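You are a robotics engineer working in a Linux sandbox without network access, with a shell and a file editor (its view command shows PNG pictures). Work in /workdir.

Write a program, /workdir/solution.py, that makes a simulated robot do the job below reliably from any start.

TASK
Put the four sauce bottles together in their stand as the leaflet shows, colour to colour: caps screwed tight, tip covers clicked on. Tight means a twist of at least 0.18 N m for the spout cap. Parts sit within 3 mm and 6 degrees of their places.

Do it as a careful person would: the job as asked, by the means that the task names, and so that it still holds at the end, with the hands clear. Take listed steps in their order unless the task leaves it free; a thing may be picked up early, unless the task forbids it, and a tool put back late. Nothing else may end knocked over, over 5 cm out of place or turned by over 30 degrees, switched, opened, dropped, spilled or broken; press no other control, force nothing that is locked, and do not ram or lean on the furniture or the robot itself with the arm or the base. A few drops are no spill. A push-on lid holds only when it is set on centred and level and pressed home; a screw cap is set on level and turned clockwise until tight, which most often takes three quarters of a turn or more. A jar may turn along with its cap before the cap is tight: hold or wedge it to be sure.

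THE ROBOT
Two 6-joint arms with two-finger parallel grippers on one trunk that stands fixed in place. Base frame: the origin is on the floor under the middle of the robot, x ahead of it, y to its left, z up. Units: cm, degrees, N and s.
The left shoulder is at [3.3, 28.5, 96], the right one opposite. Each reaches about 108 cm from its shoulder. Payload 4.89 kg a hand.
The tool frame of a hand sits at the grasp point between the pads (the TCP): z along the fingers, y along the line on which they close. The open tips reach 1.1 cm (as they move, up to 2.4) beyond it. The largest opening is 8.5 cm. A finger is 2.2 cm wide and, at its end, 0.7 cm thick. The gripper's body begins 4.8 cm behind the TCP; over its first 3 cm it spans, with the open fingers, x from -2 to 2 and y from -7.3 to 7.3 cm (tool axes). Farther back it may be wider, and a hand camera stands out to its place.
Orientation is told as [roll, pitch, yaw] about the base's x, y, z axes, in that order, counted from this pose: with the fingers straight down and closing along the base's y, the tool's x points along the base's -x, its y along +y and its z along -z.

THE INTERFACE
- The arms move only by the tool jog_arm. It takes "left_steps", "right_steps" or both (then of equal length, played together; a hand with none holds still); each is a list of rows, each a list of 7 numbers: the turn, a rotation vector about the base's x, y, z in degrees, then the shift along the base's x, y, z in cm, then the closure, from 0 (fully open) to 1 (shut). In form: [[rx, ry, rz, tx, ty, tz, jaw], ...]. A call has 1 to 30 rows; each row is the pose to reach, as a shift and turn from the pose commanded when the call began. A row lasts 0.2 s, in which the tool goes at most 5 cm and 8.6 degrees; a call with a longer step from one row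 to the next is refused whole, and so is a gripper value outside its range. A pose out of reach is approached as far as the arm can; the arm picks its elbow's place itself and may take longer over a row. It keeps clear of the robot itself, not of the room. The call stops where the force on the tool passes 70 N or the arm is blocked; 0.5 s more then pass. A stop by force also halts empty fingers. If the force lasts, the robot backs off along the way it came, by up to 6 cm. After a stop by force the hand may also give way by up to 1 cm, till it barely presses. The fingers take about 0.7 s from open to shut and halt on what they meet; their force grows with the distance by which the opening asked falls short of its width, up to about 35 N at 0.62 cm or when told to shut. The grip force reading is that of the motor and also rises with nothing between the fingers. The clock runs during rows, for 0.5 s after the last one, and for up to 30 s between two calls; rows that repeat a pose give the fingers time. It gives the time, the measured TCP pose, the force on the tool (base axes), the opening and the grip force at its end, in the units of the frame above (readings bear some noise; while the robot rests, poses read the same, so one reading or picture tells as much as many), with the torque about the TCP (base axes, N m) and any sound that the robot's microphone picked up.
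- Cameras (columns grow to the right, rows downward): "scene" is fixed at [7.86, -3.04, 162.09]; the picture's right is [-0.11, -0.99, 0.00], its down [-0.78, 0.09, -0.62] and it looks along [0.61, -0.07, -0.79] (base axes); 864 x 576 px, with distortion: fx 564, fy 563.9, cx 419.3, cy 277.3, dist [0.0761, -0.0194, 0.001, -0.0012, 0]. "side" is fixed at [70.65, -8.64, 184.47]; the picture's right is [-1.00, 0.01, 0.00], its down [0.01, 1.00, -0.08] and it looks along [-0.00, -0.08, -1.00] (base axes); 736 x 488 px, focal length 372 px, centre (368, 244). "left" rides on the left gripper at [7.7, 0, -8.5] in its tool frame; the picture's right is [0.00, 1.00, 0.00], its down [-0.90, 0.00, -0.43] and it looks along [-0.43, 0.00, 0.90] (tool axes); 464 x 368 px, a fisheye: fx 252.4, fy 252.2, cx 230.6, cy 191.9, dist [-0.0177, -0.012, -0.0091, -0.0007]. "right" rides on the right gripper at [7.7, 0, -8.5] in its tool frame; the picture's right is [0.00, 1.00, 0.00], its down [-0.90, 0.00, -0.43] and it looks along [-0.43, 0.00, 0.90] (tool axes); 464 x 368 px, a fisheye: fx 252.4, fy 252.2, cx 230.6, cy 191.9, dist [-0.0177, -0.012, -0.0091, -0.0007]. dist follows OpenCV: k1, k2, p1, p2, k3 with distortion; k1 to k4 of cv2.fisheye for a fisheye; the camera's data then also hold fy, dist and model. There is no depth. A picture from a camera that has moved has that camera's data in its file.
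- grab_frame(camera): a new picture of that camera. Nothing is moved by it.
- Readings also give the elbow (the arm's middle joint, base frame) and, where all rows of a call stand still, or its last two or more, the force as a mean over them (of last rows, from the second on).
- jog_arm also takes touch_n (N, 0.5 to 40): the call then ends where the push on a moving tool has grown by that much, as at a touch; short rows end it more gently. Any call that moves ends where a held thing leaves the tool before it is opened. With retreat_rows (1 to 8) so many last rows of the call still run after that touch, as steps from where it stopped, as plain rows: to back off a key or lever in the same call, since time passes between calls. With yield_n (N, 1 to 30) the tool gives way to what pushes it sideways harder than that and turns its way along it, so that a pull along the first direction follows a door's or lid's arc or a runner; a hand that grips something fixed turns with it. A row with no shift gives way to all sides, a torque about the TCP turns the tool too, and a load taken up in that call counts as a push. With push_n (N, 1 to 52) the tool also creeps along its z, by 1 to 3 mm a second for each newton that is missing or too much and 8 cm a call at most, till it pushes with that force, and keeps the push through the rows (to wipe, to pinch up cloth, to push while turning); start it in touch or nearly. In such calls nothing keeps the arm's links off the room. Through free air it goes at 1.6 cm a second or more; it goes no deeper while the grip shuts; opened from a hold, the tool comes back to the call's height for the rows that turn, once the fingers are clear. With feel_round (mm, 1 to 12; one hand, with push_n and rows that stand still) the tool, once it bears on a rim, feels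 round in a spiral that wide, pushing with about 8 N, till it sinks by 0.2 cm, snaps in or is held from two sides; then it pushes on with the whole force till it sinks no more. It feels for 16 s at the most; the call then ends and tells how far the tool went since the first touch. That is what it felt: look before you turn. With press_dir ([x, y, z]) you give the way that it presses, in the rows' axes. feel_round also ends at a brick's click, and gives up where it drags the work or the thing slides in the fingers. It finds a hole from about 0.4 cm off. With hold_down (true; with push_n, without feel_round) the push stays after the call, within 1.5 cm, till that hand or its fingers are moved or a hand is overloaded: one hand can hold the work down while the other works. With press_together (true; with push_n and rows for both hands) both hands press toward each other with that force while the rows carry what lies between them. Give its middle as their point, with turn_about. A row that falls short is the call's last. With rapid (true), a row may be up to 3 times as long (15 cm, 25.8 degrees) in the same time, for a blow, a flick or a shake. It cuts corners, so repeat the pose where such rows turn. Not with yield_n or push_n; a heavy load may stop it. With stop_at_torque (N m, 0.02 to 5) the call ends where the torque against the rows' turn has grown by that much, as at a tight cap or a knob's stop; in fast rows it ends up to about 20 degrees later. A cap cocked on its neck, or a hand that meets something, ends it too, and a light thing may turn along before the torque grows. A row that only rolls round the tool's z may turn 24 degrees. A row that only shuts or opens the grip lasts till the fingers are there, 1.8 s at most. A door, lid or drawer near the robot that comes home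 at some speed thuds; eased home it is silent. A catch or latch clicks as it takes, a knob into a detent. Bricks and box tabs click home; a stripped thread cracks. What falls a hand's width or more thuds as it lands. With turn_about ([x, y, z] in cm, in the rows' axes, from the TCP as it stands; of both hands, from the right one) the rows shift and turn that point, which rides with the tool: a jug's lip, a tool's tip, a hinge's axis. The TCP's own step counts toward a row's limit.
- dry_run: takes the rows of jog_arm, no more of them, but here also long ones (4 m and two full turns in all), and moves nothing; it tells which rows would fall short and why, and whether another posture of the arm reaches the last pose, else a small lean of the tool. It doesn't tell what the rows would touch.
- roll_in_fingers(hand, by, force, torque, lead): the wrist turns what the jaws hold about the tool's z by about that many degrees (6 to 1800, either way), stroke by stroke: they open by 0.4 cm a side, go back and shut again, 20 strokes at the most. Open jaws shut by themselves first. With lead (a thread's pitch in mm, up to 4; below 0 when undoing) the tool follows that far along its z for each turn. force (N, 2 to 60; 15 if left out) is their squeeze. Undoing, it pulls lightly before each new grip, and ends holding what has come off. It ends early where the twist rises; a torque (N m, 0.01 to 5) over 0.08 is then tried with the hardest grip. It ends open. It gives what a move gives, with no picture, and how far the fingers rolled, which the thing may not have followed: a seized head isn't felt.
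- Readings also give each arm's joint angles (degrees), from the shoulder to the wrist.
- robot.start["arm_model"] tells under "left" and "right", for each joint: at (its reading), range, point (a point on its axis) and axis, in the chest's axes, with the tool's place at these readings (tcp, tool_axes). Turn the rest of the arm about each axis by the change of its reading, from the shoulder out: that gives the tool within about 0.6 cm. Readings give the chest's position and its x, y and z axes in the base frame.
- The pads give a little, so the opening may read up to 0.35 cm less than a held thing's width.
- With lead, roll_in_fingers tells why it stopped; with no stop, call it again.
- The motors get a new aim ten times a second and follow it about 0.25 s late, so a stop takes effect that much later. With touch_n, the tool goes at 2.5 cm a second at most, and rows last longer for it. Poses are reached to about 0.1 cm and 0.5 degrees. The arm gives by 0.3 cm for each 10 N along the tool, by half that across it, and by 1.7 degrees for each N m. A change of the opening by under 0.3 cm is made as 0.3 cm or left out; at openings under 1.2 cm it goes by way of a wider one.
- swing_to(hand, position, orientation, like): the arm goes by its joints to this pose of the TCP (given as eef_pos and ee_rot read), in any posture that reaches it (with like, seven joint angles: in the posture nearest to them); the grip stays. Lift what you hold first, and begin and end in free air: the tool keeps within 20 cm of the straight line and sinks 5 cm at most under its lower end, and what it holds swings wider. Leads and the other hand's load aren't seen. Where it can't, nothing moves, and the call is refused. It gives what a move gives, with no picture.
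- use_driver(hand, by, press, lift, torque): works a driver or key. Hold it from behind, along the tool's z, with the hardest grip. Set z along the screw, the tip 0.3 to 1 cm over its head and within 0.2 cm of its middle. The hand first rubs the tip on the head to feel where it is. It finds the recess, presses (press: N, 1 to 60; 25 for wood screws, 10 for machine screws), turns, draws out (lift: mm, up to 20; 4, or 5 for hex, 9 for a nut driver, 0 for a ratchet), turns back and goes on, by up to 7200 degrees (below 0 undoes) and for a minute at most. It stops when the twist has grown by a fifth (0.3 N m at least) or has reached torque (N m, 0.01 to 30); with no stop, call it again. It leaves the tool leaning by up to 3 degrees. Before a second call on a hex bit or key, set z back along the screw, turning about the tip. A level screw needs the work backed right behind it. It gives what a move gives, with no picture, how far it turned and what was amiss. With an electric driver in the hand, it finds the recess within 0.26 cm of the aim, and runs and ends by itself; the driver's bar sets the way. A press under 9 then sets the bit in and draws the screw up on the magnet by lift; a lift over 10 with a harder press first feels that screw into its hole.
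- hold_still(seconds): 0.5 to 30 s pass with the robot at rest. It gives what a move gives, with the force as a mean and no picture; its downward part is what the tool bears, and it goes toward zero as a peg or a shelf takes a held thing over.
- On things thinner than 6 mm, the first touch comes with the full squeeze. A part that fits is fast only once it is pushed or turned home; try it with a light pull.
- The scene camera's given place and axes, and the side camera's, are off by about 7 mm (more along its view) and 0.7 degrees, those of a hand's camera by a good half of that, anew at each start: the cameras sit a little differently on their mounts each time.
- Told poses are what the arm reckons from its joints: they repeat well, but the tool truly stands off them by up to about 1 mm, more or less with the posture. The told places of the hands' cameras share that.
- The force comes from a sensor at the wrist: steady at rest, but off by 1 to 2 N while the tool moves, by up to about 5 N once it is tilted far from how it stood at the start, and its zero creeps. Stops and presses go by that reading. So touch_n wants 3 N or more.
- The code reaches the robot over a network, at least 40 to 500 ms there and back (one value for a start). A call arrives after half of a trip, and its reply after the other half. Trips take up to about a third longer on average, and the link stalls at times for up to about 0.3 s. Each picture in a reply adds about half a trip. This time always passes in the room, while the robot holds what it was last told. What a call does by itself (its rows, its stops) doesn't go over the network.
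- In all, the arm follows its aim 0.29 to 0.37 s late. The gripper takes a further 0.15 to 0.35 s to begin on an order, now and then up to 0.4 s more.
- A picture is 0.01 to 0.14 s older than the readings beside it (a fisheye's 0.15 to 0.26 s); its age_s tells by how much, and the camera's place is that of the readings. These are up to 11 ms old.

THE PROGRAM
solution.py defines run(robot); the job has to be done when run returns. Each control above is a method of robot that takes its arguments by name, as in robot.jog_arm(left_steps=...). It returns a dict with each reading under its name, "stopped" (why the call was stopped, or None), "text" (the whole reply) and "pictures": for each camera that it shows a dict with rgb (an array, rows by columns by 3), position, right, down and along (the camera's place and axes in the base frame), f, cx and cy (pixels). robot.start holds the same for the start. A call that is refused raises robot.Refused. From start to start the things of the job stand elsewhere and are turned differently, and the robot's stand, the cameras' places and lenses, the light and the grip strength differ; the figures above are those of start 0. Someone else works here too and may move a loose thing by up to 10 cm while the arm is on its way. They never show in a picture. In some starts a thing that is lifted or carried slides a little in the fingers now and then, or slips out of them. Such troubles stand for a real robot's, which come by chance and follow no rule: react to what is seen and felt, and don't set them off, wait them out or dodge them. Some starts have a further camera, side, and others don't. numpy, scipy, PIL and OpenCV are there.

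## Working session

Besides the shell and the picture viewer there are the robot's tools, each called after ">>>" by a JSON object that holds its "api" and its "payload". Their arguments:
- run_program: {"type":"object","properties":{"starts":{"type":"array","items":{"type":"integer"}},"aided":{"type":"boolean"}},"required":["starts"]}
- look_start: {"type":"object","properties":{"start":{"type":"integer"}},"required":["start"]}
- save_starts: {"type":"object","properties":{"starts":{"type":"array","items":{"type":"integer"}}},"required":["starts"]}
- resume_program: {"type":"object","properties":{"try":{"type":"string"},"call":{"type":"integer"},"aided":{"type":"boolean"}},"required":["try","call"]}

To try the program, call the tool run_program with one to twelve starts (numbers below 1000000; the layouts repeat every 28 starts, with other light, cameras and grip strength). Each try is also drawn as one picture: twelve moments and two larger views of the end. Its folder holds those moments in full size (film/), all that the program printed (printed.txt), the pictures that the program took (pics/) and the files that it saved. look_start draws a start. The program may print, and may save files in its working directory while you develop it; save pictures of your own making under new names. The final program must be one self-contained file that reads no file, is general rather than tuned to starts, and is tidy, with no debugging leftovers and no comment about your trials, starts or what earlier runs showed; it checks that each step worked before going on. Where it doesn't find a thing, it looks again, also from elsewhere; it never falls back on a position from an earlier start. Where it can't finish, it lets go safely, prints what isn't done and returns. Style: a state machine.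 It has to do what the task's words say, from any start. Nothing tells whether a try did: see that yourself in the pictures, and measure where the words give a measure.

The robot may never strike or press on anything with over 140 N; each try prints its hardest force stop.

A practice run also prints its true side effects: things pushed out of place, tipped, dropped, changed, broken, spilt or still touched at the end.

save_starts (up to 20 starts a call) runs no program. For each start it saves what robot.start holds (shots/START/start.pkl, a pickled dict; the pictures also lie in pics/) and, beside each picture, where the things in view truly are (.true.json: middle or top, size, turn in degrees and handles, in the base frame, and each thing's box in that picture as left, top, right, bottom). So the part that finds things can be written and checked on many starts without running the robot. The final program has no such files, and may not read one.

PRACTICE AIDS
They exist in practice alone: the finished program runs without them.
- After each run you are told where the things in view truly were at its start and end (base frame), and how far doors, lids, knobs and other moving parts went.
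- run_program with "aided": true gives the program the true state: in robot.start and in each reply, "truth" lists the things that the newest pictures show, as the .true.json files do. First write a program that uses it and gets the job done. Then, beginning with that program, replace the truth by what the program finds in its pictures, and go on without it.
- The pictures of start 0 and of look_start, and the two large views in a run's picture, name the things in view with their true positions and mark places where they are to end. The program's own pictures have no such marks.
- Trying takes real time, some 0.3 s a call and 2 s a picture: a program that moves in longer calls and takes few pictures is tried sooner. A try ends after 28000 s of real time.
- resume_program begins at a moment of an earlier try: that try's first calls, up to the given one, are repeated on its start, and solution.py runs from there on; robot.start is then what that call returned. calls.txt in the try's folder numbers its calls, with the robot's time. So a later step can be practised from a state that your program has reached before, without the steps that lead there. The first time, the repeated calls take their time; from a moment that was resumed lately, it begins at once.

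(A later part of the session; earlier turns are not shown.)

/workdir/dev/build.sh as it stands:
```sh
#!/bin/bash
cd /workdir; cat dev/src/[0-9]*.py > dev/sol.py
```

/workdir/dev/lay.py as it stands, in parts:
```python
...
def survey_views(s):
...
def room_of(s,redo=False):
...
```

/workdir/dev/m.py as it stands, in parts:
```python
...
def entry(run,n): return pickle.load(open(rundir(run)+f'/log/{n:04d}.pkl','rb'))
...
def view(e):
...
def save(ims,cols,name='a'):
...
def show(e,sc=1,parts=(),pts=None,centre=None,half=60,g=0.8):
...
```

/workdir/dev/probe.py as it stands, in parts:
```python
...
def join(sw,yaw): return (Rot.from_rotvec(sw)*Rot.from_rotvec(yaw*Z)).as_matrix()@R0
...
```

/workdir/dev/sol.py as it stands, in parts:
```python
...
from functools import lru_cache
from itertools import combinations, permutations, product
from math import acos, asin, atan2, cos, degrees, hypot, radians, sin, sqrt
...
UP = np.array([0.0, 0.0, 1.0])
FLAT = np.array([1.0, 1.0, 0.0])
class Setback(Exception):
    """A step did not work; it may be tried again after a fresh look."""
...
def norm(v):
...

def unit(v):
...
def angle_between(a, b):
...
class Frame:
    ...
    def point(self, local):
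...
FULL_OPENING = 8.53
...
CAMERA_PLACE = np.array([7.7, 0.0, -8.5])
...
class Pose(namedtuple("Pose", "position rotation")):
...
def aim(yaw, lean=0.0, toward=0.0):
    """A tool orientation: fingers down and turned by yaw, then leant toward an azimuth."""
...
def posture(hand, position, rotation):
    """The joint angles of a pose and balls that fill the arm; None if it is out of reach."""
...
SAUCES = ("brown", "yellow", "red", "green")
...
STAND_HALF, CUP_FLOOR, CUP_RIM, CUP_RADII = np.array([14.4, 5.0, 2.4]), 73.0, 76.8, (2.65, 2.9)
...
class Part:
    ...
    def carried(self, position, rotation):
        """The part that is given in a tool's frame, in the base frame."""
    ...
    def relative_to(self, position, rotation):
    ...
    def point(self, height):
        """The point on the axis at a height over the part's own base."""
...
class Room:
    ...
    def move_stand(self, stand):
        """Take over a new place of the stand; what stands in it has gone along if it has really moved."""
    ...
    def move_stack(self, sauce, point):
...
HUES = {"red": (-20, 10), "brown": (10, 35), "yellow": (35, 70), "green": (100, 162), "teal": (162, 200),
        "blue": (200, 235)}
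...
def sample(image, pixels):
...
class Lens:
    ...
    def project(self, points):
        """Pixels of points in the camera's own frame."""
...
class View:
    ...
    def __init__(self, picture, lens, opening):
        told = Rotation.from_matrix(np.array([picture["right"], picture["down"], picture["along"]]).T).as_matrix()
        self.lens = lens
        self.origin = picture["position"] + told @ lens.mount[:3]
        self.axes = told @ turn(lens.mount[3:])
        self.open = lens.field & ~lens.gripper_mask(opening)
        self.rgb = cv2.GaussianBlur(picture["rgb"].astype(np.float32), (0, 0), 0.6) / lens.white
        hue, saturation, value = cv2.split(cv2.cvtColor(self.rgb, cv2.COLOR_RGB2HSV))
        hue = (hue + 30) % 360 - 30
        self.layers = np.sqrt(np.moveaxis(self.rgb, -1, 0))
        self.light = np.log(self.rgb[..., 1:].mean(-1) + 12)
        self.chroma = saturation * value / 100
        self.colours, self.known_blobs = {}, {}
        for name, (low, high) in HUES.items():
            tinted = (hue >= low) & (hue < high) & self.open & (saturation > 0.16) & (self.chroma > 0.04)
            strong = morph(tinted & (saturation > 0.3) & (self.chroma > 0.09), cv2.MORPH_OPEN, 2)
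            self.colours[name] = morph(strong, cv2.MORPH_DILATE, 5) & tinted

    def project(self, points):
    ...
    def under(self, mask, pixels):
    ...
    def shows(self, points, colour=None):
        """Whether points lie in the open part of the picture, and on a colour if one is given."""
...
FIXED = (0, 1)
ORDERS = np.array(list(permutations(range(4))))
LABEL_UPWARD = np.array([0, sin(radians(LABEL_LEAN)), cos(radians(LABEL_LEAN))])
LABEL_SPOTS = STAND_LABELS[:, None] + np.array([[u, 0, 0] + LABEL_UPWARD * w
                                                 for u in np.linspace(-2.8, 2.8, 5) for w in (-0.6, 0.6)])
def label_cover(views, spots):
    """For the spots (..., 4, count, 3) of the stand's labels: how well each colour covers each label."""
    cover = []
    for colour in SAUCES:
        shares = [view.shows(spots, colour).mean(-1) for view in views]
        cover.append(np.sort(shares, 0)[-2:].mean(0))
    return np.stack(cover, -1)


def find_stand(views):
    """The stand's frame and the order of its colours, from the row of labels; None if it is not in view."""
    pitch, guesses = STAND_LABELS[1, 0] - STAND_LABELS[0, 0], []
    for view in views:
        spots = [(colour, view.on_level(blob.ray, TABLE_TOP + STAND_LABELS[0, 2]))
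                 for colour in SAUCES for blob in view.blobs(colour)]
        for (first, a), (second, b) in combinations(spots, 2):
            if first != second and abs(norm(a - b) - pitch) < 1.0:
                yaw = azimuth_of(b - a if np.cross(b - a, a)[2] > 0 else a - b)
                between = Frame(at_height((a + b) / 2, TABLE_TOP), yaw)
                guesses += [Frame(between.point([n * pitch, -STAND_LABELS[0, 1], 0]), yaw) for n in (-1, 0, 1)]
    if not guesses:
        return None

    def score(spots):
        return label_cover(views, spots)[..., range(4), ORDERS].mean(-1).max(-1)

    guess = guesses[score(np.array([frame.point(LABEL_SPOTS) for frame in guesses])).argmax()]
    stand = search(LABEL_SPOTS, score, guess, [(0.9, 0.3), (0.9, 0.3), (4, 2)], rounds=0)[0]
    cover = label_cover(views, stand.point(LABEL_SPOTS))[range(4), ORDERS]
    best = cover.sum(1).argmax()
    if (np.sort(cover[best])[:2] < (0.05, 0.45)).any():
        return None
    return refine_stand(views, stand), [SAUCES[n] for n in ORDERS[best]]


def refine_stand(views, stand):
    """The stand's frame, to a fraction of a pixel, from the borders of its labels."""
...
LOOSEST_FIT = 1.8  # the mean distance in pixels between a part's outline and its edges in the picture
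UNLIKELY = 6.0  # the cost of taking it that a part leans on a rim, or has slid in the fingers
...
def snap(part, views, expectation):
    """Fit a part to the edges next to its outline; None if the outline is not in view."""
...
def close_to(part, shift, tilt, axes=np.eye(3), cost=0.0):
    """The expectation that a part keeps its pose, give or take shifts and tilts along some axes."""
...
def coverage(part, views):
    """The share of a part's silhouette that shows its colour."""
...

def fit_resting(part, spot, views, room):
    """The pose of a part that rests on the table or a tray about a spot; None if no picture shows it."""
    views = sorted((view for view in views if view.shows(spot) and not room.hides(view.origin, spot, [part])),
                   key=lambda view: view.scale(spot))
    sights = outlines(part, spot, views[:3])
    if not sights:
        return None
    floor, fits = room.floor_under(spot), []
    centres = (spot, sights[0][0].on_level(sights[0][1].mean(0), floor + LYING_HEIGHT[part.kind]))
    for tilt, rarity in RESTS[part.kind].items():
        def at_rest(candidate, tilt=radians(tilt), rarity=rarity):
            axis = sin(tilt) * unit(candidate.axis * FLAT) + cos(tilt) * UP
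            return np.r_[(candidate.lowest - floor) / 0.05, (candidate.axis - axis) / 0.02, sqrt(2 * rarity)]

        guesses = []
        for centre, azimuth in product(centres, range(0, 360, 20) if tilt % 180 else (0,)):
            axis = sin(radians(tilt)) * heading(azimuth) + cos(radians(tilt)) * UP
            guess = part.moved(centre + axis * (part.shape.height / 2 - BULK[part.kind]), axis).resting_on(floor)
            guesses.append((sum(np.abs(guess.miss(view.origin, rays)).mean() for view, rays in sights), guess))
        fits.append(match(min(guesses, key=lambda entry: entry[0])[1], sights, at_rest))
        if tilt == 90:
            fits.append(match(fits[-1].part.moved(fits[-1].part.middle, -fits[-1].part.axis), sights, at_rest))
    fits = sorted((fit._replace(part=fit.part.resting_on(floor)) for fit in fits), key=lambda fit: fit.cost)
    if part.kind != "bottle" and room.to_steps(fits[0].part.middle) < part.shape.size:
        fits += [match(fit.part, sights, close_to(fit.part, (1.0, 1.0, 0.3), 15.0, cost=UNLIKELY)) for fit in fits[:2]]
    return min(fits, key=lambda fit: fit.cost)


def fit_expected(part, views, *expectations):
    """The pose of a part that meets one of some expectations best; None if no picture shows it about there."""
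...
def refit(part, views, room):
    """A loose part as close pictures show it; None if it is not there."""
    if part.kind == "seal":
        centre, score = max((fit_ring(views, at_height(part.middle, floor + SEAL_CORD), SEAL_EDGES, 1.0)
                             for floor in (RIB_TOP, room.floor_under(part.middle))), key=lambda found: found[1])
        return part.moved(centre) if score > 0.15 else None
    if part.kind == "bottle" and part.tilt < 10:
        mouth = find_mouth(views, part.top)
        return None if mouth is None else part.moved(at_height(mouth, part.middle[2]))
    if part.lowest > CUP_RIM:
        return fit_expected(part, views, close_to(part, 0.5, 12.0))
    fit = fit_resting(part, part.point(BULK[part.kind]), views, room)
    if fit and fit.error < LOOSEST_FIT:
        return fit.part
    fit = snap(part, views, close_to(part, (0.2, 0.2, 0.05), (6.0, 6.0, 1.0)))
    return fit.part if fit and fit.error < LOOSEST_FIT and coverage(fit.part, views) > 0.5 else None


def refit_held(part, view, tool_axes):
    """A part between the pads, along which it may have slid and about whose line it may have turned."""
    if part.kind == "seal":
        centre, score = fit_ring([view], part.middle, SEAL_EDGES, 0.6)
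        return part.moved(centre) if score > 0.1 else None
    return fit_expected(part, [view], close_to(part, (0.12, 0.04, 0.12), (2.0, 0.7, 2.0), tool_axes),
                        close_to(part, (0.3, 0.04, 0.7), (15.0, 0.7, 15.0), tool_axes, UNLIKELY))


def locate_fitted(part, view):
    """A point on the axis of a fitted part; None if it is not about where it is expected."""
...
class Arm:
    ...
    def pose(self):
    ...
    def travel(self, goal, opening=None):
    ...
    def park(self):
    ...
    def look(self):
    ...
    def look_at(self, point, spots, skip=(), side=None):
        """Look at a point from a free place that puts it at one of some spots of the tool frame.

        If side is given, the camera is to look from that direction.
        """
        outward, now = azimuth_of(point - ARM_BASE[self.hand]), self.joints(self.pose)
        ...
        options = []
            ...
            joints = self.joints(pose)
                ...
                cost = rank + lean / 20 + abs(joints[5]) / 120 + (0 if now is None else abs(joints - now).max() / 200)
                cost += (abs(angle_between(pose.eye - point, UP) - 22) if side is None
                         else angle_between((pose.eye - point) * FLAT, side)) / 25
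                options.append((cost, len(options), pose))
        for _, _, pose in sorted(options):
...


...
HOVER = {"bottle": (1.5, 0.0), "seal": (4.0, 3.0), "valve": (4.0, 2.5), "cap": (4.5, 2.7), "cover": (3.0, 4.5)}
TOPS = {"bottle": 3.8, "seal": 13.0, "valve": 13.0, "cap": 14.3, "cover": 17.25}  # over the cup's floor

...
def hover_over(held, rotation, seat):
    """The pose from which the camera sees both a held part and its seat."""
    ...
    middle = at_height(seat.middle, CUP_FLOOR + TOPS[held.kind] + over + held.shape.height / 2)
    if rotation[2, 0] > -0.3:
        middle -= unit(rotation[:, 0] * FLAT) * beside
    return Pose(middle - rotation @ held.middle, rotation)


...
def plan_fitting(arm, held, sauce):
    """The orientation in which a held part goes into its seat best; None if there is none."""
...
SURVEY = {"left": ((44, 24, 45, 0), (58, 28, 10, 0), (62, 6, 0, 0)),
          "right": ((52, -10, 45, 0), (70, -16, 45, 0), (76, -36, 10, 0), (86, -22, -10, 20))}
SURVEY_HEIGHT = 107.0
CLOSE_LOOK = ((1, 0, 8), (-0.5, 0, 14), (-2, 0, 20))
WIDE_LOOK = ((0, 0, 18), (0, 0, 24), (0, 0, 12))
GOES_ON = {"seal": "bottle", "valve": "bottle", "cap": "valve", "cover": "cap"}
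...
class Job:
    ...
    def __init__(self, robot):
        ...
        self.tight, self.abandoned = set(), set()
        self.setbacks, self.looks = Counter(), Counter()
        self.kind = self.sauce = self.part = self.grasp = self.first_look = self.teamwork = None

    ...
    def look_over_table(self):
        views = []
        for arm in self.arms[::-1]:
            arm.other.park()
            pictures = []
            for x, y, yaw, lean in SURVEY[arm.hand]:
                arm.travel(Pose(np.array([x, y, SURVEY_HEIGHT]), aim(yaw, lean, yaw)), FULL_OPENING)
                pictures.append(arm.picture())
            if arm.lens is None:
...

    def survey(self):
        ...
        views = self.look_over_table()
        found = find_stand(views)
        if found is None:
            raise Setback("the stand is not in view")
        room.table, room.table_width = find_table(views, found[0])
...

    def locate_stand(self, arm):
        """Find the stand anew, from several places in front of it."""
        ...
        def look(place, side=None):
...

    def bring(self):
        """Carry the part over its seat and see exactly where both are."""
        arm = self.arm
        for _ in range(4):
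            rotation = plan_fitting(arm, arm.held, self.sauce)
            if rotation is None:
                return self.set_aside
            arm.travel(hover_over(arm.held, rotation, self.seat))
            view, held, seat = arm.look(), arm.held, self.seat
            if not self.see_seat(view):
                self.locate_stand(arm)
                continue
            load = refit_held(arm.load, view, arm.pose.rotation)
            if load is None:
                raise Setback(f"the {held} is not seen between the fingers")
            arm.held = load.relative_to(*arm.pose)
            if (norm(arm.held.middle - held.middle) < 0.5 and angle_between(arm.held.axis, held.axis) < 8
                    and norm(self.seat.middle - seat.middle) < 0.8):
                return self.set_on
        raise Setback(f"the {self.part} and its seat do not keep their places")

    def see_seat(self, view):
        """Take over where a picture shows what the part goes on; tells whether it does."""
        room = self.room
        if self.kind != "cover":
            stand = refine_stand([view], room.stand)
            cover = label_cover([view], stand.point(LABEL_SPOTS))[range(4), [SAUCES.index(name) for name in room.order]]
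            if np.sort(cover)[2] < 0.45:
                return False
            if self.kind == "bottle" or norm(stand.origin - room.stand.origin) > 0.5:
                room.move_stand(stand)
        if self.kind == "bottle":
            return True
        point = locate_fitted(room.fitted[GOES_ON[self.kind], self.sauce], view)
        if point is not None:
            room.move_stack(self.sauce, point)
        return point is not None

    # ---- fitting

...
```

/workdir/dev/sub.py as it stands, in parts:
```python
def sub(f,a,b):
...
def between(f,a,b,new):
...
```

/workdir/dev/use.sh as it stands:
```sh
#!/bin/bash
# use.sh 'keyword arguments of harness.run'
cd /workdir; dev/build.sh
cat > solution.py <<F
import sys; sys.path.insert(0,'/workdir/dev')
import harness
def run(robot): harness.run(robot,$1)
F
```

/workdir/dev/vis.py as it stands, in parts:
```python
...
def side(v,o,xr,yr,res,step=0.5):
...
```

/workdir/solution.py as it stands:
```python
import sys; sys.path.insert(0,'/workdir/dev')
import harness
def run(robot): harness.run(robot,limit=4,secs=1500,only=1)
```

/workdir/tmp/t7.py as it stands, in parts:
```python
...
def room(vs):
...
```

View /workdir/tmp/a.png

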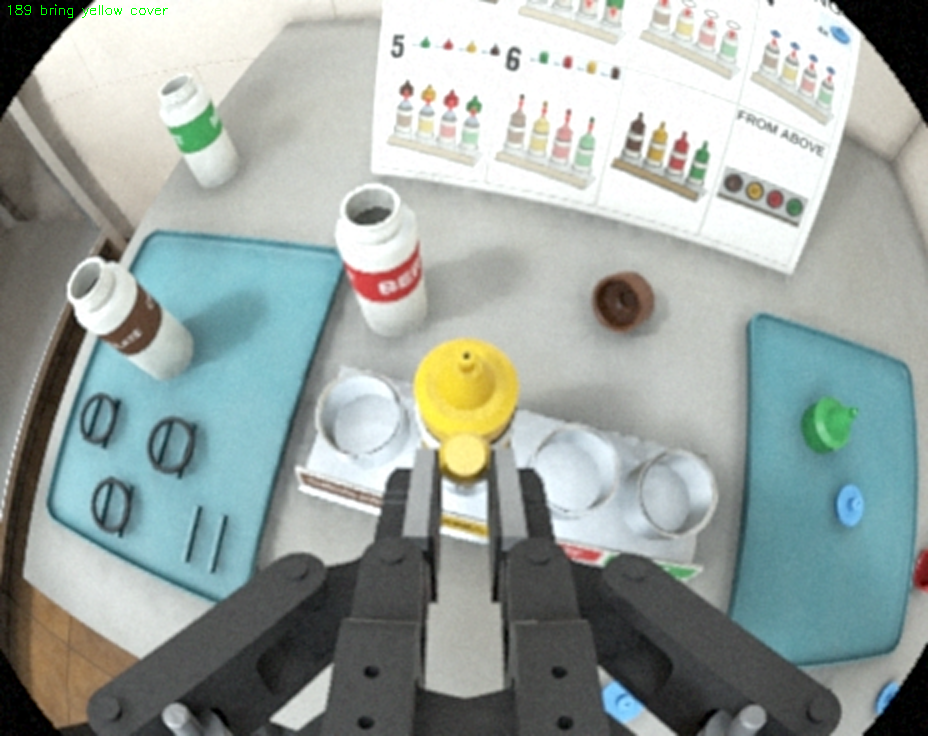

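View /workdir/tmp/b.png

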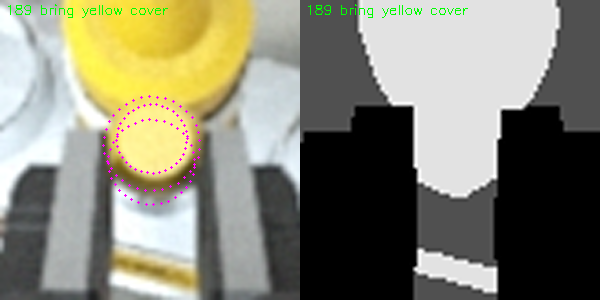

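```bash
cd /workdir/dev && grep -v '^  File\|^    [a-z~]\|^   *[~^]' ../runs/035_start41/printed.txt | tail -12; grep picture ../runs/035_start41/trace.txt | tail -6;  grep -v '^  File\|^    [a-z~]\|^   *[~^]' ../runs/035_start51/printed.txt | tail -12; grep picture ../runs/035_start51/trace.txt | tail -12
```

```text
[59] green valve t=146.1
    59 [ 89.82 -23.28  73.59] tilt 1 az 136 right fit 0 lean 0
[76] green cap t=180.3
    76 [ 91.8  -16.17  75.37] tilt 0 az 80 right fit 0 lean 0
[120] green twist t=290.6
[142] green cover t=346.2
    142 [107.96 -28.38  72.66] tilt 90 az 135 right move 2 lean 45
    159 [ 82.33 -24.75  73.26] tilt 90 az 178 right fit 0 lean 45
Setback in bring: the green cover is not seen between the fingers.
Traceback (most recent call last):
TypeError: cannot pickle 'TextIOWrapper' instances
calls 181 t 450.2 cpu 27 setbacks 1
127 hold_bottle picture left
148 find_part picture right
150 pick_up picture right
161 find_part picture right
163 pick_up picture right
171 bring picture right
[20] brown bottle t=39.4
    20 [46.69 17.35 79.1 ] tilt 0 az 0 right fit 0 lean 0
[35] brown seal t=87.9
    35 [37.73 16.27 73.65] tilt 0 az 0 right fit 0 lean 0
Setback in bring: the stand is not in view.
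Traceback (most recent call last):
TypeError: cannot pickle 'TextIOWrapper' instances
calls 60 t 141.7 cpu 21 setbacks 1
18 survey picture right
20 survey picture right
22 find_part picture right
24 pick_up picture right
29 bring picture right
35 check_fit picture right
37 find_part picture right
40 pick_up picture right
45 bring picture right
47 bring picture right
49 bring picture right
51 bring picture right
```

```bash
cd /workdir/dev && cat > /tmp/q.py <<'E'
import sys; sys.path.insert(0,'/workdir/dev')
from m import *
ims=[show(entry('035_start41',171),1.3)]
for n in (29,45,47,49,51):
    e=entry('035_start51',n); v=view(e); room=e['room']
    st=S.refine_stand([v],room.stand)
    cov=S.label_cover([v],st.point(S.LABEL_SPOTS))[range(4),[S.SAUCES.index(x) for x in room.order]]
    print(n,room.order,cov,st.origin-room.stand.origin,st.yaw-room.stand.yaw,S.find_stand([v]))
    ims.append(show(e,1.3,pts=room.stand.point(S.LABEL_SPOTS)))
save(ims,3)
E
python /tmp/q.py
```

```text
29 ['brown', 'yellow', 'red', 'green'] [0.3 1.  0.7 0.6] [-0.09  0.07  0.  ] 0.0833333333333357 (<sol.Frame object at 0x7f2404603b60>, ['brown', 'yellow', 'red', 'green'])
45 ['brown', 'yellow', 'red', 'green'] [0.  1.  0.4 0. ] [0.01 0.04 0.  ] -0.0833333333333357 None
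47 ['brown', 'yellow', 'red', 'green'] [0.  1.  0.6 0.8] [ 0.08 -0.04  0.  ] 0.0 None
49 ['brown', 'yellow', 'red', 'green'] [0.  1.  0.6 0.8] [ 0.09 -0.07  0.  ] -0.0833333333333357 None
51 ['brown', 'yellow', 'red', 'green'] [0.  1.  0.6 0.5] [ 0.06 -0.04  0.  ] -0.1666666666666643 None
```

View /workdir/tmp/a.png

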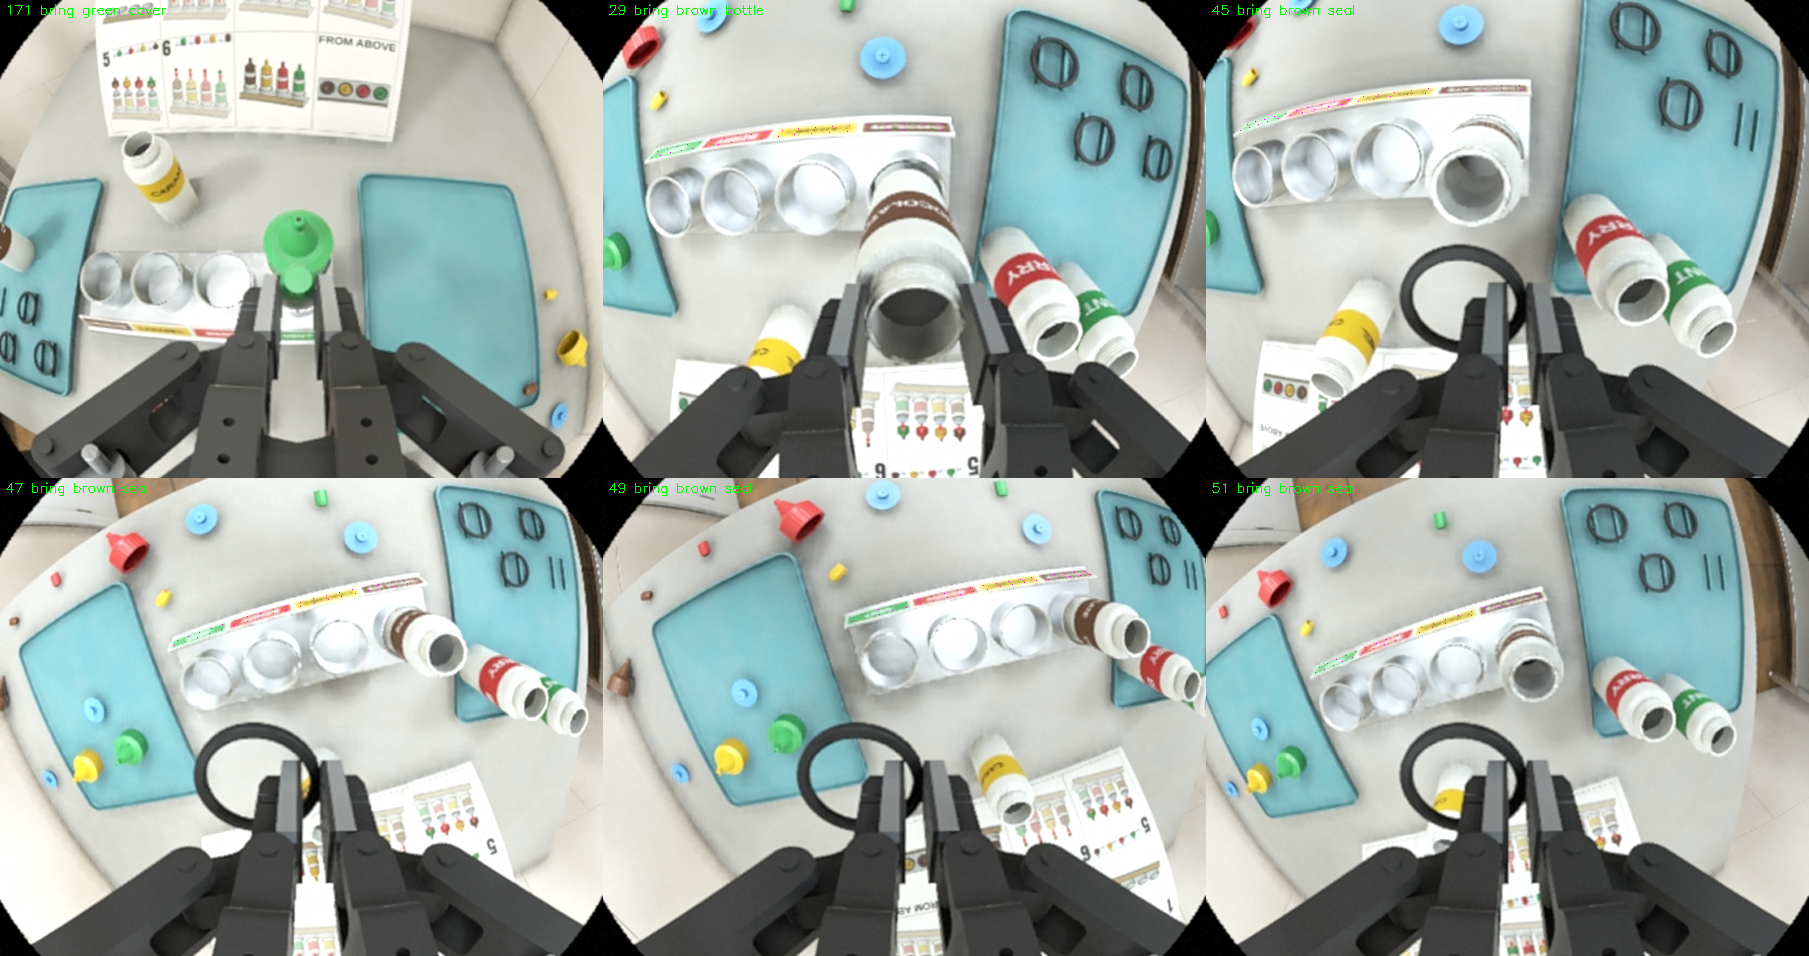

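```bash
cd /workdir/dev && cat lay.py; ls ../runs | awk -F_ '{print $1}' | uniq -c | tail -12
```

```text
"lay.py [-s] starts: survey from logged pictures (-s: redo), check against truth, plan every part"
from m import *
import time
from collections import Counter
NAMES={'bottle':'bottle','seal':'neck seal','valve':'drip valve','cap':'spout cap','cover':'tip cover'}
class L:
    def __init__(s): s.reply={}; [s.set(h,S.PARKED[h],8.53) for h in S.HANDS]
    def set(s,h,pose,w): s.reply.update({h+'_eef_pos':pose.position,h+'_ee_rot':S.Rotation.from_matrix(pose.rotation@S.FINGERS_DOWN).as_euler('xyz',degrees=True),h+'_opening':w})
def survey_views(s):
    if s<38:
        sys.path.insert(0,'/workdir/tmp'); import t7
        vs,T,O=t7.views(s); return vs,T
    E=[pickle.load(open(f,'rb')) for f in sorted(glob.glob(f'/workdir/runs/03[12]_start{s}/log/[0-9]*.pkl'))]
    vs=[]
    for h in('left','right'):
        P=[e['pic'] for e in E if e['cam']==h]; l=S.Lens(P[0]); l.calibrate(P); vs+=[S.View(p,l,8.53) for p in P]
    T={(t['name'],tuple(t['centre'])):t for e in E for t in e['truth'] or []}
    return vs,list(T.values())
def room_of(s,redo=False):
    f=f'/workdir/tmp/lay{s}.pkl'
    if os.path.exists(f) and not redo: return pickle.load(open(f,'rb'))
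    vs,T=survey_views(s); room=S.Room(); found=S.find_stand(vs)
    room.table,room.table_width=S.find_table(vs,found[0]); room.leaflet=S.find_leaflet(vs,room.table,room.table_width)
    room.trays=S.find_trays(vs,room); room.stand,room.order=found
    for kind in S.SEATS:
        for c,n in Counter(S.colour_of(kind,x) for x in S.SAUCES).items(): room.loose+=S.detect(vs,room,kind,c,n)
    room.ribs=[S.Frame(S.at_height(p.middle,72),room.table.yaw) for p in room.loose if p.kind=='seal']
    pickle.dump((room,T),open(f,'wb')); return room,T
def arms_of(r):
    l=L(); arms=[S.Arm(l,h,r) for h in S.HANDS]; arms[0].other,arms[1].other=arms[1],arms[0]; return arms
def check(s,r,T):
    out=[]
    for t in T:
        k=[k for k,n in NAMES.items() if t['name'].endswith(n)]
        if not k: continue
        P=[p for p in r.loose if p.kind==k[0]]; p=min(P,key=lambda p:S.norm(p.middle-t['centre'])); d=S.norm(p.middle-t['centre'])
        if d>0.6 or abs(p.tilt-t['tilt'])>8: out.append(f"{t['name']} {t['centre']} tilt {t['tilt']}: d={d:.1f} tilt {p.tilt:.0f}")
    miss=[(k,c) for k in S.SEATS for c,n in Counter(S.colour_of(k,x) for x in S.SAUCES).items() if sum((p.kind,p.colour)==(k,c) for p in r.loose)<n]
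    print(s,'truth',len(T),'missing',miss,'trays',len(r.trays),out,flush=True)
def plan(s,r):
    r=pickle.loads(pickle.dumps(r)); r.failed_grasps=[]; arms=arms_of(r); out=[]
    for kind in S.SEATS:
        for sauce in r.order:
            P=[p for p in r.loose if p.kind==kind and p.colour==S.colour_of(kind,sauce)]
            if P:
                p=P[0]; txt=f"{sauce[0]}{kind} {S.norm((p.middle-S.ARM_BASE['right'])*S.FLAT):.0f}/{p.tilt:.0f}:"
                for n in range(4):
                    t=time.time(); g=S.plan_grasp(arms,p,sauce)
                    if not g: txt+='NONE'; break
                    txt+=f" {g.arm.hand[0]}{g.purpose}{S.HOLDS[kind].index(g.hold) if g.hold in S.HOLDS[kind] else ''}({g.pose.lean:.0f},c{g.cost:.0f}"+(f",{time.time()-t:.0f}s)" if time.time()-t>2 else ')')
                    if g.purpose=='fit': break
                    r.loose.remove(p)
                    if g.purpose=='push': p=p.moved(p.middle+g.way)
                    else: p=S.plan_drop(g.arm,g.held,g.hold,S.drop_rotation(g.pose.rotation,g.held,g.purpose),p,sauce,g.purpose=='move').part
                    r.loose.append(p)
                r.loose.remove(p)
                if not g or n>1+(kind=='cap') or 's)' in txt or any('move%d'%k in txt for k in range(1,7)) or '-v' in sys.argv: out.append(txt)
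            r.fitted[kind,sauce]=r.seat(kind,sauce)
        if kind=='cap': out+=[f'NO TIGHTEN {x}' for x in r.order if S.plan_tightening(arms,x) is None]
    print('    ',' | '.join(out),flush=True)
if __name__=='__main__':
    redo='-s' in sys.argv
    for s in [int(a) for a in sys.argv[1:] if a[0]!='-']:
        r,T=room_of(s,redo); check(s,r,T)
        if '-n' not in sys.argv: plan(s,r)
      2 024
     10 025
      1 026
      1 027
      6 028
      1 029
      1 030
      9 031
      9 032
      1 033
      1 034
      4 035
```

```bash
cd /workdir/dev && cat > /tmp/q.py <<'E'
import sys; sys.path.insert(0,'/workdir/dev')
from lay import *
for s in range(28,56):
    vs,T=survey_views(s); r,_=room_of(s)
    sp=r.stand.point(S.LABEL_SPOTS)
    cov=S.label_cover(vs,sp)[range(4),[S.SAUCES.index(x) for x in r.order]]
    out=[]
    for v in vs[:4]:
        if v.shows(sp[0]).all():
            hsv=cv2.cvtColor(np.array([S.sample(v.rgb[...,k],v.project(sp[0])) for k in range(3)]).T[None].astype('f4'),cv2.COLOR_RGB2HSV)[0]; hsv[:,0]=(hsv[:,0]+30)%360-30
            m=np.median(hsv,0); out.append('%3.0f %.2f %3.0f'%tuple(m))
    print(s,''.join(x[0] for x in r.order),cov,' | '.join(out))
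for n in (29,45,47,49,51):
    e=entry('035_start51',n); v=view(e); sp=e['room'].stand.point(S.LABEL_SPOTS)
    hsv=cv2.cvtColor(np.array([S.sample(v.rgb[...,k],v.project(sp[0])) for k in range(3)]).T[None].astype('f4'),cv2.COLOR_RGB2HSV)[0]; print(n,np.median(hsv,0))
E
python /tmp/q.py
```

```text
28 byrg [0.2 1.  1.  1. ]  10 0.07 133 | 217 0.02 109 | 266 0.05 139 |  21 0.15 111
29 byrg [0.55 1.   1.   1.  ]  16 0.20 125 |   6 0.09 158 |  17 0.23 108 |  16 0.19 142
30 byrg [0.8 1.  1.  1. ]  18 0.28 106 |  16 0.11 134 |  19 0.30  81 |  23 0.30 107
31 byrg [0.2 1.  1.  1. ] 241 0.02 209 | 206 0.01 173 | 235 0.07 248 |  21 0.29 136
32 byrg [0.4 1.  1.  1. ]   5 0.03 170 | 214 0.03 152 | 291 0.02 189 |  20 0.37 105
33 byrg [0.6 1.  1.  1. ]  22 0.14 131 |  26 0.03 136 |  20 0.13 118 |  20 0.32 106
34 byrg [0.2 1.  1.  1. ]  20 0.16 121 |  19 0.02 136 |  17 0.14 110 |  18 0.25 147
35 byrg [0.4 1.  1.  1. ]  17 0.10 144 | 228 0.01 157 |   1 0.06 163 |  19 0.27 130
36 byrg [0.3 1.  1.  1. ]  19 0.09 170 | 227 0.02 158 |   4 0.04 196 |  19 0.26 116
37 byrg [0.8 1.  1.  1. ]  18 0.16 170 |  28 0.03 188 |  17 0.18 163 |  20 0.35 121
38 byrg [0.4 1.  1.  0.9]  13 0.05 159 |  47 0.01 142 | 127 0.04 148 |  20 0.32 118
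39 byrg [0.2 1.  1.  1. ]  17 0.11 133 | 221 0.04 139 |   7 0.06 139 |  18 0.25 110
40 byrg [0.9 1.  1.  1. ]  16 0.10 148 | 240 0.02 137 |  17 0.08 140 |  21 0.44  83
41 byrg [0.35 1.   1.   1.  ]  17 0.12 136 | 241 0.02 138 |   7 0.07 141 |  19 0.30 124
42 byrg [0.8 1.  1.  1. ]  20 0.19 126 |  14 0.03 149 |  13 0.13 131 |  20 0.35 127
43 byrg [0.65 1.   1.   1.  ]  20 0.24 112 |  13 0.10 131 |  21 0.31  92 |  17 0.29  97
44 byrg [0.3 1.  0.9 0.9]  10 0.07 154 | 219 0.04 135 | 288 0.04 169 |  19 0.23 116
45 byrg [0.45 1.   1.   0.95]  10 0.05 149 | 218 0.01 134 | 253 0.05 202 |  18 0.33 113
46 byrg [0.95 1.   1.   1.  ]  18 0.16 155 | 285 0.02 180 |  14 0.13 151 |  20 0.42  99
47 byrg [0.5  1.   1.   0.95]  13 0.08 141 | 219 0.05 126 | 297 0.04 161 |  20 0.24 120
48 byrg [0.15 1.   1.   0.9 ]  16 0.14 152 | 303 0.02 168 |  16 0.16 110 |  15 0.21 124
49 byrg [0.7  1.   1.   0.95]  20 0.14 173 | 281 0.01 201 |  17 0.14 160 |  19 0.34  98
50 byrg [0.45 1.   1.   1.  ]  14 0.09 159 | 219 0.05 154 |  -9 0.04 176 |  19 0.33 121
51 byrg [0.4  1.   0.8  0.85]  16 0.07 176 | 213 0.03 159 | 302 0.02 181 |  18 0.27 139
52 byrg [0.2 1.  1.  1. ]  17 0.16 123 |   4 0.06 131 |  13 0.15  77 |  16 0.21 100
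53 byrg [0.5 1.  1.  1. ]  17 0.13 159 |  19 0.02 182 |  13 0.09 171 |  18 0.28 118
54 byrg [0.95 1.   1.   1.  ]  18 0.24 112 |  18 0.12 139 |  19 0.27  92 |  21 0.40 144
55 byrg [0.55 1.   1.   0.95]  21 0.07 144 |  39 0.03 131 | 138 0.03 150 |  20 0.35 110
29 [ 15.75   0.19 153.45]
45 [ 12.51   0.12 174.34]
47 [ 14.59   0.15 179.64]
49 [ 14.98   0.13 171.69]
51 [ 14.4    0.17 148.05]
```

```bash
cd /workdir/dev && cat sub.py && cat > /tmp/e.py <<'E'
import sys; sys.path.insert(0,'/workdir/dev')
from sub import *
sub('3_','''        self.colours, self.known_blobs = {}, {}
        for name, (low, high) in HUES.items():
            tinted = (hue >= low) & (hue < high) & self.open & (saturation > 0.16) & (self.chroma > 0.04)
''','''        self.tints, self.colours, self.known_blobs = {}, {}, {}
        for name, (low, high) in HUES.items():
            self.tints[name] = (hue >= low) & (hue < high) & self.open & (saturation > 0.11)
            tinted = self.tints[name] & (saturation > 0.16) & (self.chroma > 0.04)
''')
sub('4_','''        shares = [view.shows(spots, colour).mean(-1) for view in views]
''','''        shares = [view.under(view.tints[colour], view.project(spots)).mean(-1) for view in views]
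''')
sub('4_','''def find_stand(views):
    """The stand's frame and the order of its colours, from the row of labels; None if it is not in view."""
''','''def find_stand(views, order=None):
    """The stand's frame and the order of its colours, from the row of labels; None if it is not in view."""
    orders = np.array([[SAUCES.index(name) for name in names] for names in ([order] if order else permutations(SAUCES))])
''')
sub('4_','''[..., range(4), ORDERS].mean(-1)''','''[..., range(4), orders].mean(-1)''')
sub('4_','''[range(4), ORDERS]
    best = cover.sum(1).argmax()
    if (np.sort(cover[best])[:2] < (0.05, 0.45)).any():
        return None
    return refine_stand(views, stand), [SAUCES[n] for n in ORDERS[best]]''','''[range(4), orders]
    best = cover.sum(1).argmax()
    if (np.sort(cover[best])[:2] < (0 if order else 0.2, 0.45)).any():
        return None
    return refine_stand(views, stand), [SAUCES[n] for n in orders[best]]''')
sub('4_','''ORDERS = np.array(list(permutations(range(4))))
''','')
sub('7_','''    if rotation[2, 0] > -0.3:
        middle -= unit(rotation[:, 0] * FLAT) * beside
    return''','''    away, sight = -unit(rotation[:, 0] * FLAT), rotation @ (held.middle - CAMERA_PLACE)
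    if held.kind == "cover":  # it has to stand out from the cap and the labels, which have its colour
        beside = max(beside, LABELS_REACH + (middle[2] - CUP_FLOOR) * (sight @ away) / min(sight[2], -1))
    if rotation[2, 0] > -0.3:
        middle += away * beside
    return''')
sub('7_','''TOPS = {"bottle": 3.8,''','''LABELS_REACH = 7.5
TOPS = {"bottle": 3.8,''')
sub('5_','''    fit = snap(part, views, close_to(part, (0.2, 0.2, 0.05), (6.0, 6.0, 1.0)))
    return fit.part if fit and fit.error < LOOSEST_FIT and coverage(fit.part, views) > 0.5 else None
''','''    return confirm(part, views, close_to(part, (0.2, 0.2, 0.05), (6.0, 6.0, 1.0)))
''')
sub('5_','''    return fit_expected(part, [view], close_to(part, (0.12, 0.04, 0.12), (2.0, 0.7, 2.0), tool_axes),
                        close_to(part, (0.3, 0.04, 0.7), (15.0, 0.7, 15.0), tool_axes, UNLIKELY))
''','''    steady = close_to(part, (0.12, 0.04, 0.12), (2.0, 0.7, 2.0), tool_axes)
    slid = close_to(part, (0.3, 0.04, 0.7), (15.0, 0.7, 15.0), tool_axes, UNLIKELY)
    return fit_expected(part, [view], steady, slid) or confirm(part, [view], steady)
''')
sub('5_','''def fit_resting(part, spot, views, room):''','''def confirm(part, views, expectation):
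    """A part whose colour runs into that of other things, by its edges alone; None if they do not fit."""
    fit = snap(part, views, expectation)
    return fit.part if fit and fit.error < LOOSEST_FIT and coverage(fit.part, views) > 0.5 else None


def fit_resting(part, spot, views, room):''')
sub('6_','''                cost += (abs(angle_between(pose.eye - point, UP) - 22) if side is None
                         else angle_between((pose.eye - point) * FLAT, side)) / 25
''','''                cost += (abs(angle_between(pose.eye - point, UP) - 22) if side is None
                         else 2 * angle_between(pose.eye - point, 0.55 * side + UP)) / 25
''')
sub('6_','''        If side is given, the camera is to look from that direction.''','''        If side is given, the camera is to look down at a slant from that side.''')
sub('8_','''SURVEY_HEIGHT = 107.0
''','''SURVEY_HEIGHT, SURVEY_SHIFTS = 107.0, ((0, 0), (-7, 0), (-3, 5), (-10, 3))
''')
sub('8_','''        views = []
        for arm in self.arms[::-1]:
            arm.other.park()
            pictures = []
            for x, y, yaw, lean in SURVEY[arm.hand]:
                arm.travel(Pose(np.array([x, y, SURVEY_HEIGHT]), aim(yaw, lean, yaw)), FULL_OPENING)
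''','''        """Pictures of the whole table, each time from other places."""
        views, shift = [], np.array([*next(self.survey_shifts), SURVEY_HEIGHT])
        for arm in self.arms[::-1]:
            arm.other.park()
            pictures = []
            for x, y, yaw, lean in SURVEY[arm.hand]:
                arm.travel(Pose(shift + [x, y, 0], aim(yaw, lean, yaw)), FULL_OPENING)
''')
sub('8_','''        self.setbacks, self.looks = Counter(), Counter()
''','''        self.setbacks, self.looks, self.survey_shifts = Counter(), Counter(), cycle(SURVEY_SHIFTS)
''')
sub('1_','from itertools import combinations, permutations, product','from itertools import combinations, cycle, permutations, product')
sub('8_','''            found = find_stand(views)
            if found:
                room.move_stand(found[0])''','''            found = find_stand(views, room.order)
            if found:
                room.move_stand(found[0])''')
between('8_','    def bring(self):','    # ---- fitting','''    def bring(self):
        """Carry the part over its seat and see exactly where both are."""
        arm, stand_found = self.arm, False
        for _ in range(5):
            rotation = plan_fitting(arm, arm.held, self.sauce)
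            if rotation is None:
                return self.set_aside
            arm.travel(hover_over(arm.held, rotation, self.seat))
            view, held, seat = arm.look(), arm.held, self.seat
            if not self.see_seat(view, stand_found):
                self.locate_stand(arm)
                stand_found = True
                continue
            load = refit_held(arm.load, view, arm.pose.rotation)
            if load is None:
                raise Setback(f"the {held} is not seen between the fingers")
            arm.held = load.relative_to(*arm.pose)
            if (norm(arm.held.middle - held.middle) < 0.5 and angle_between(arm.held.axis, held.axis) < 8
                    and norm(self.seat.middle - seat.middle) < 0.8):
                return self.set_on
        raise Setback(f"the {self.part} and its seat do not keep their places")

    def see_seat(self, view, stand_found):
        """Take over where a picture shows what the part goes on; tells whether the seat's place is known now."""
        room = self.room
        if self.kind == "bottle":
            stand = refine_stand([view], room.stand)
            cover = label_cover([view], stand.point(LABEL_SPOTS))[range(4), [SAUCES.index(name) for name in room.order]]
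            if cover.sum() > 1.3:
                room.move_stand(stand)
            return cover.sum() > 1.3 or stand_found
        point = locate_fitted(room.fitted[GOES_ON[self.kind], self.sauce], view)
        if point is None or norm((point - self.seat.middle) * FLAT) > 0.5 and not stand_found:
            return False
        room.move_stack(self.sauce, point)
        return True

''')
E
python /tmp/e.py && ./build.sh && cat > /tmp/q.py <<'E'
import sys; sys.path.insert(0,'/workdir/dev')
from lay import *
for s in range(28,56):
    vs,T=survey_views(s); r,_=room_of(s)
    f=S.find_stand(vs); sp=f[0].point(S.LABEL_SPOTS)
    cov=S.label_cover(vs,sp)[range(4),[S.SAUCES.index(x) for x in r.order]]
    print(s,f[1]==r.order,cov,f[0].origin-r.stand.origin,'%.2f'%(f[0].yaw-r.stand.yaw))
for n in (29,45,47,49,51):
    e=entry('035_start51',n); v=view(e); r=e['room']; f=S.find_stand([v],r.order); print(n,f and f[0].origin-r.stand.origin,S.label_cover([v],r.stand.point(S.LABEL_SPOTS))[range(4),range(4)])
for run,n in (('035_start29',189),('035_start41',171)):
    e=entry(run,n); v=view(e); P=pose(e); load=e['held'].carried(*P); f=S.refit_held(load,v,P.rotation); print(f and (f.relative_to(*P).middle,f.relative_to(*P).axis),e['held'].middle,e['held'].axis)
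    print(S.hover_over(e['held'],P.rotation,e['room'].seat('cover',e['sauce'])).position-P.position)
for h in S.HANDS:
    for x,y,yaw,lean in S.SURVEY[h]: print(h,[S.posture(h,np.array([x+a,y+b,107.]),S.aim(yaw,lean,yaw)) is not None for a,b in S.SURVEY_SHIFTS])
E
python /tmp/q.py
```

```text
def sub(f,a,b):
    import glob
    f=glob.glob('/workdir/dev/src/%s*.py'%f)[0]
    s=open(f).read(); assert s.count(a)>=1,(f,a); open(f,'w').write(s.replace(a,b))
def between(f,a,b,new):
    import glob
    f=glob.glob('/workdir/dev/src/%s*.py'%f)[0]
    s=open(f).read(); i=s.index(a); j=s.index(b,i) if b else len(s); open(f,'w').write(s[:i]+new+s[j:])
28 True [0.9 1.  1.  1. ] [-0.01  0.    0.  ] 0.07
29 True [1. 1. 1. 1.] [-0.    0.03  0.  ] -0.03
30 True [1. 1. 1. 1.] [-0.   -0.01  0.  ] 0.02
31 True [1. 1. 1. 1.] [0. 0. 0.] 0.00
32 True [1. 1. 1. 1.] [0. 0. 0.] 0.00
33 True [1. 1. 1. 1.] [0. 0. 0.] -0.00
34 True [1. 1. 1. 1.] [-0.    0.02  0.  ] 0.02
35 True [1. 1. 1. 1.] [0. 0. 0.] 0.00
36 True [1. 1. 1. 1.] [ 0.01 -0.    0.  ] 0.02
37 True [1. 1. 1. 1.] [ 0.   -0.01  0.  ] 0.01
38 True [1. 1. 1. 1.] [-0.01  0.01  0.  ] 0.05
39 True [1. 1. 1. 1.] [ 0.01 -0.01  0.  ] -0.01
40 True [1. 1. 1. 1.] [-0.01 -0.01  0.  ] -0.03
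41 True [1. 1. 1. 1.] [0. 0. 0.] 0.00
42 True [1. 1. 1. 1.] [-0.01 -0.    0.  ] -0.01
43 True [1. 1. 1. 1.] [ 0.02 -0.    0.  ] -0.03
44 True [1. 1. 1. 1.] [0. 0. 0.] 0.00
45 True [1. 1. 1. 1.] [0. 0. 0.] 0.00
46 True [1. 1. 1. 1.] [0. 0. 0.] 0.01
47 True [1. 1. 1. 1.] [-0.02 -0.01  0.  ] 0.05
48 True [0.95 1.   1.   1.  ] [0. 0. 0.] 0.00
49 True [1. 1. 1. 1.] [-0.01  0.    0.  ] 0.13
50 True [1. 1. 1. 1.] [-0.   -0.01  0.  ] 0.08
51 True [1. 1. 1. 1.] [0. 0. 0.] 0.00
52 True [0.95 1.   1.   1.  ] [ 0.01 -0.    0.  ] -0.02
53 True [1. 1. 1. 1.] [0. 0. 0.] 0.00
54 True [1. 1. 1. 1.] [0. 0. 0.] 0.02
55 True [1. 1. 1. 1.] [0. 0. 0.] 0.00
29 [-0.1   0.07  0.  ] [1. 1. 1. 1.]
45 None [0.7 1.  1.  1. ]
47 [ 0.08 -0.02  0.  ] [0.9 1.  1.  1. ]
49 [ 0.09 -0.07  0.  ] [0.8 1.  1.  1. ]
51 [ 0.06 -0.04  0.  ] [1. 1. 1. 1.]
(array([0.66, 0.05, 2.16]), array([ 0.63, -0.  , -0.77])) [ 0.73 -0.    2.07] [ 0.71  0.   -0.71]
[-4.02 -6.24 -0.02]
(array([ 0.66, -0.01,  1.92]), array([ 0.75, -0.  , -0.66])) [0.73 0.   2.07] [ 0.71 -0.   -0.71]
[-5.07 -5.33  0.02]
right [True, True, True, True]
right [True, True, True, True]
right [True, True, True, True]
right [True, True, True, True]
left [True, True, True, True]
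left [True, True, True, True]
left [True, True, True, True]
```

```bash
cd /workdir/dev && python - <<'E'
from sub import *
sub('4_','(0 if order else 0.2, 0.45)','(0 if order else 0.35, 0.55)')
sub('8_','cover.sum() > 1.3','cover.sum() > 1.7')
E
./use.sh "limit=4,secs=1500,only=1"
```

```text
(no output)
```

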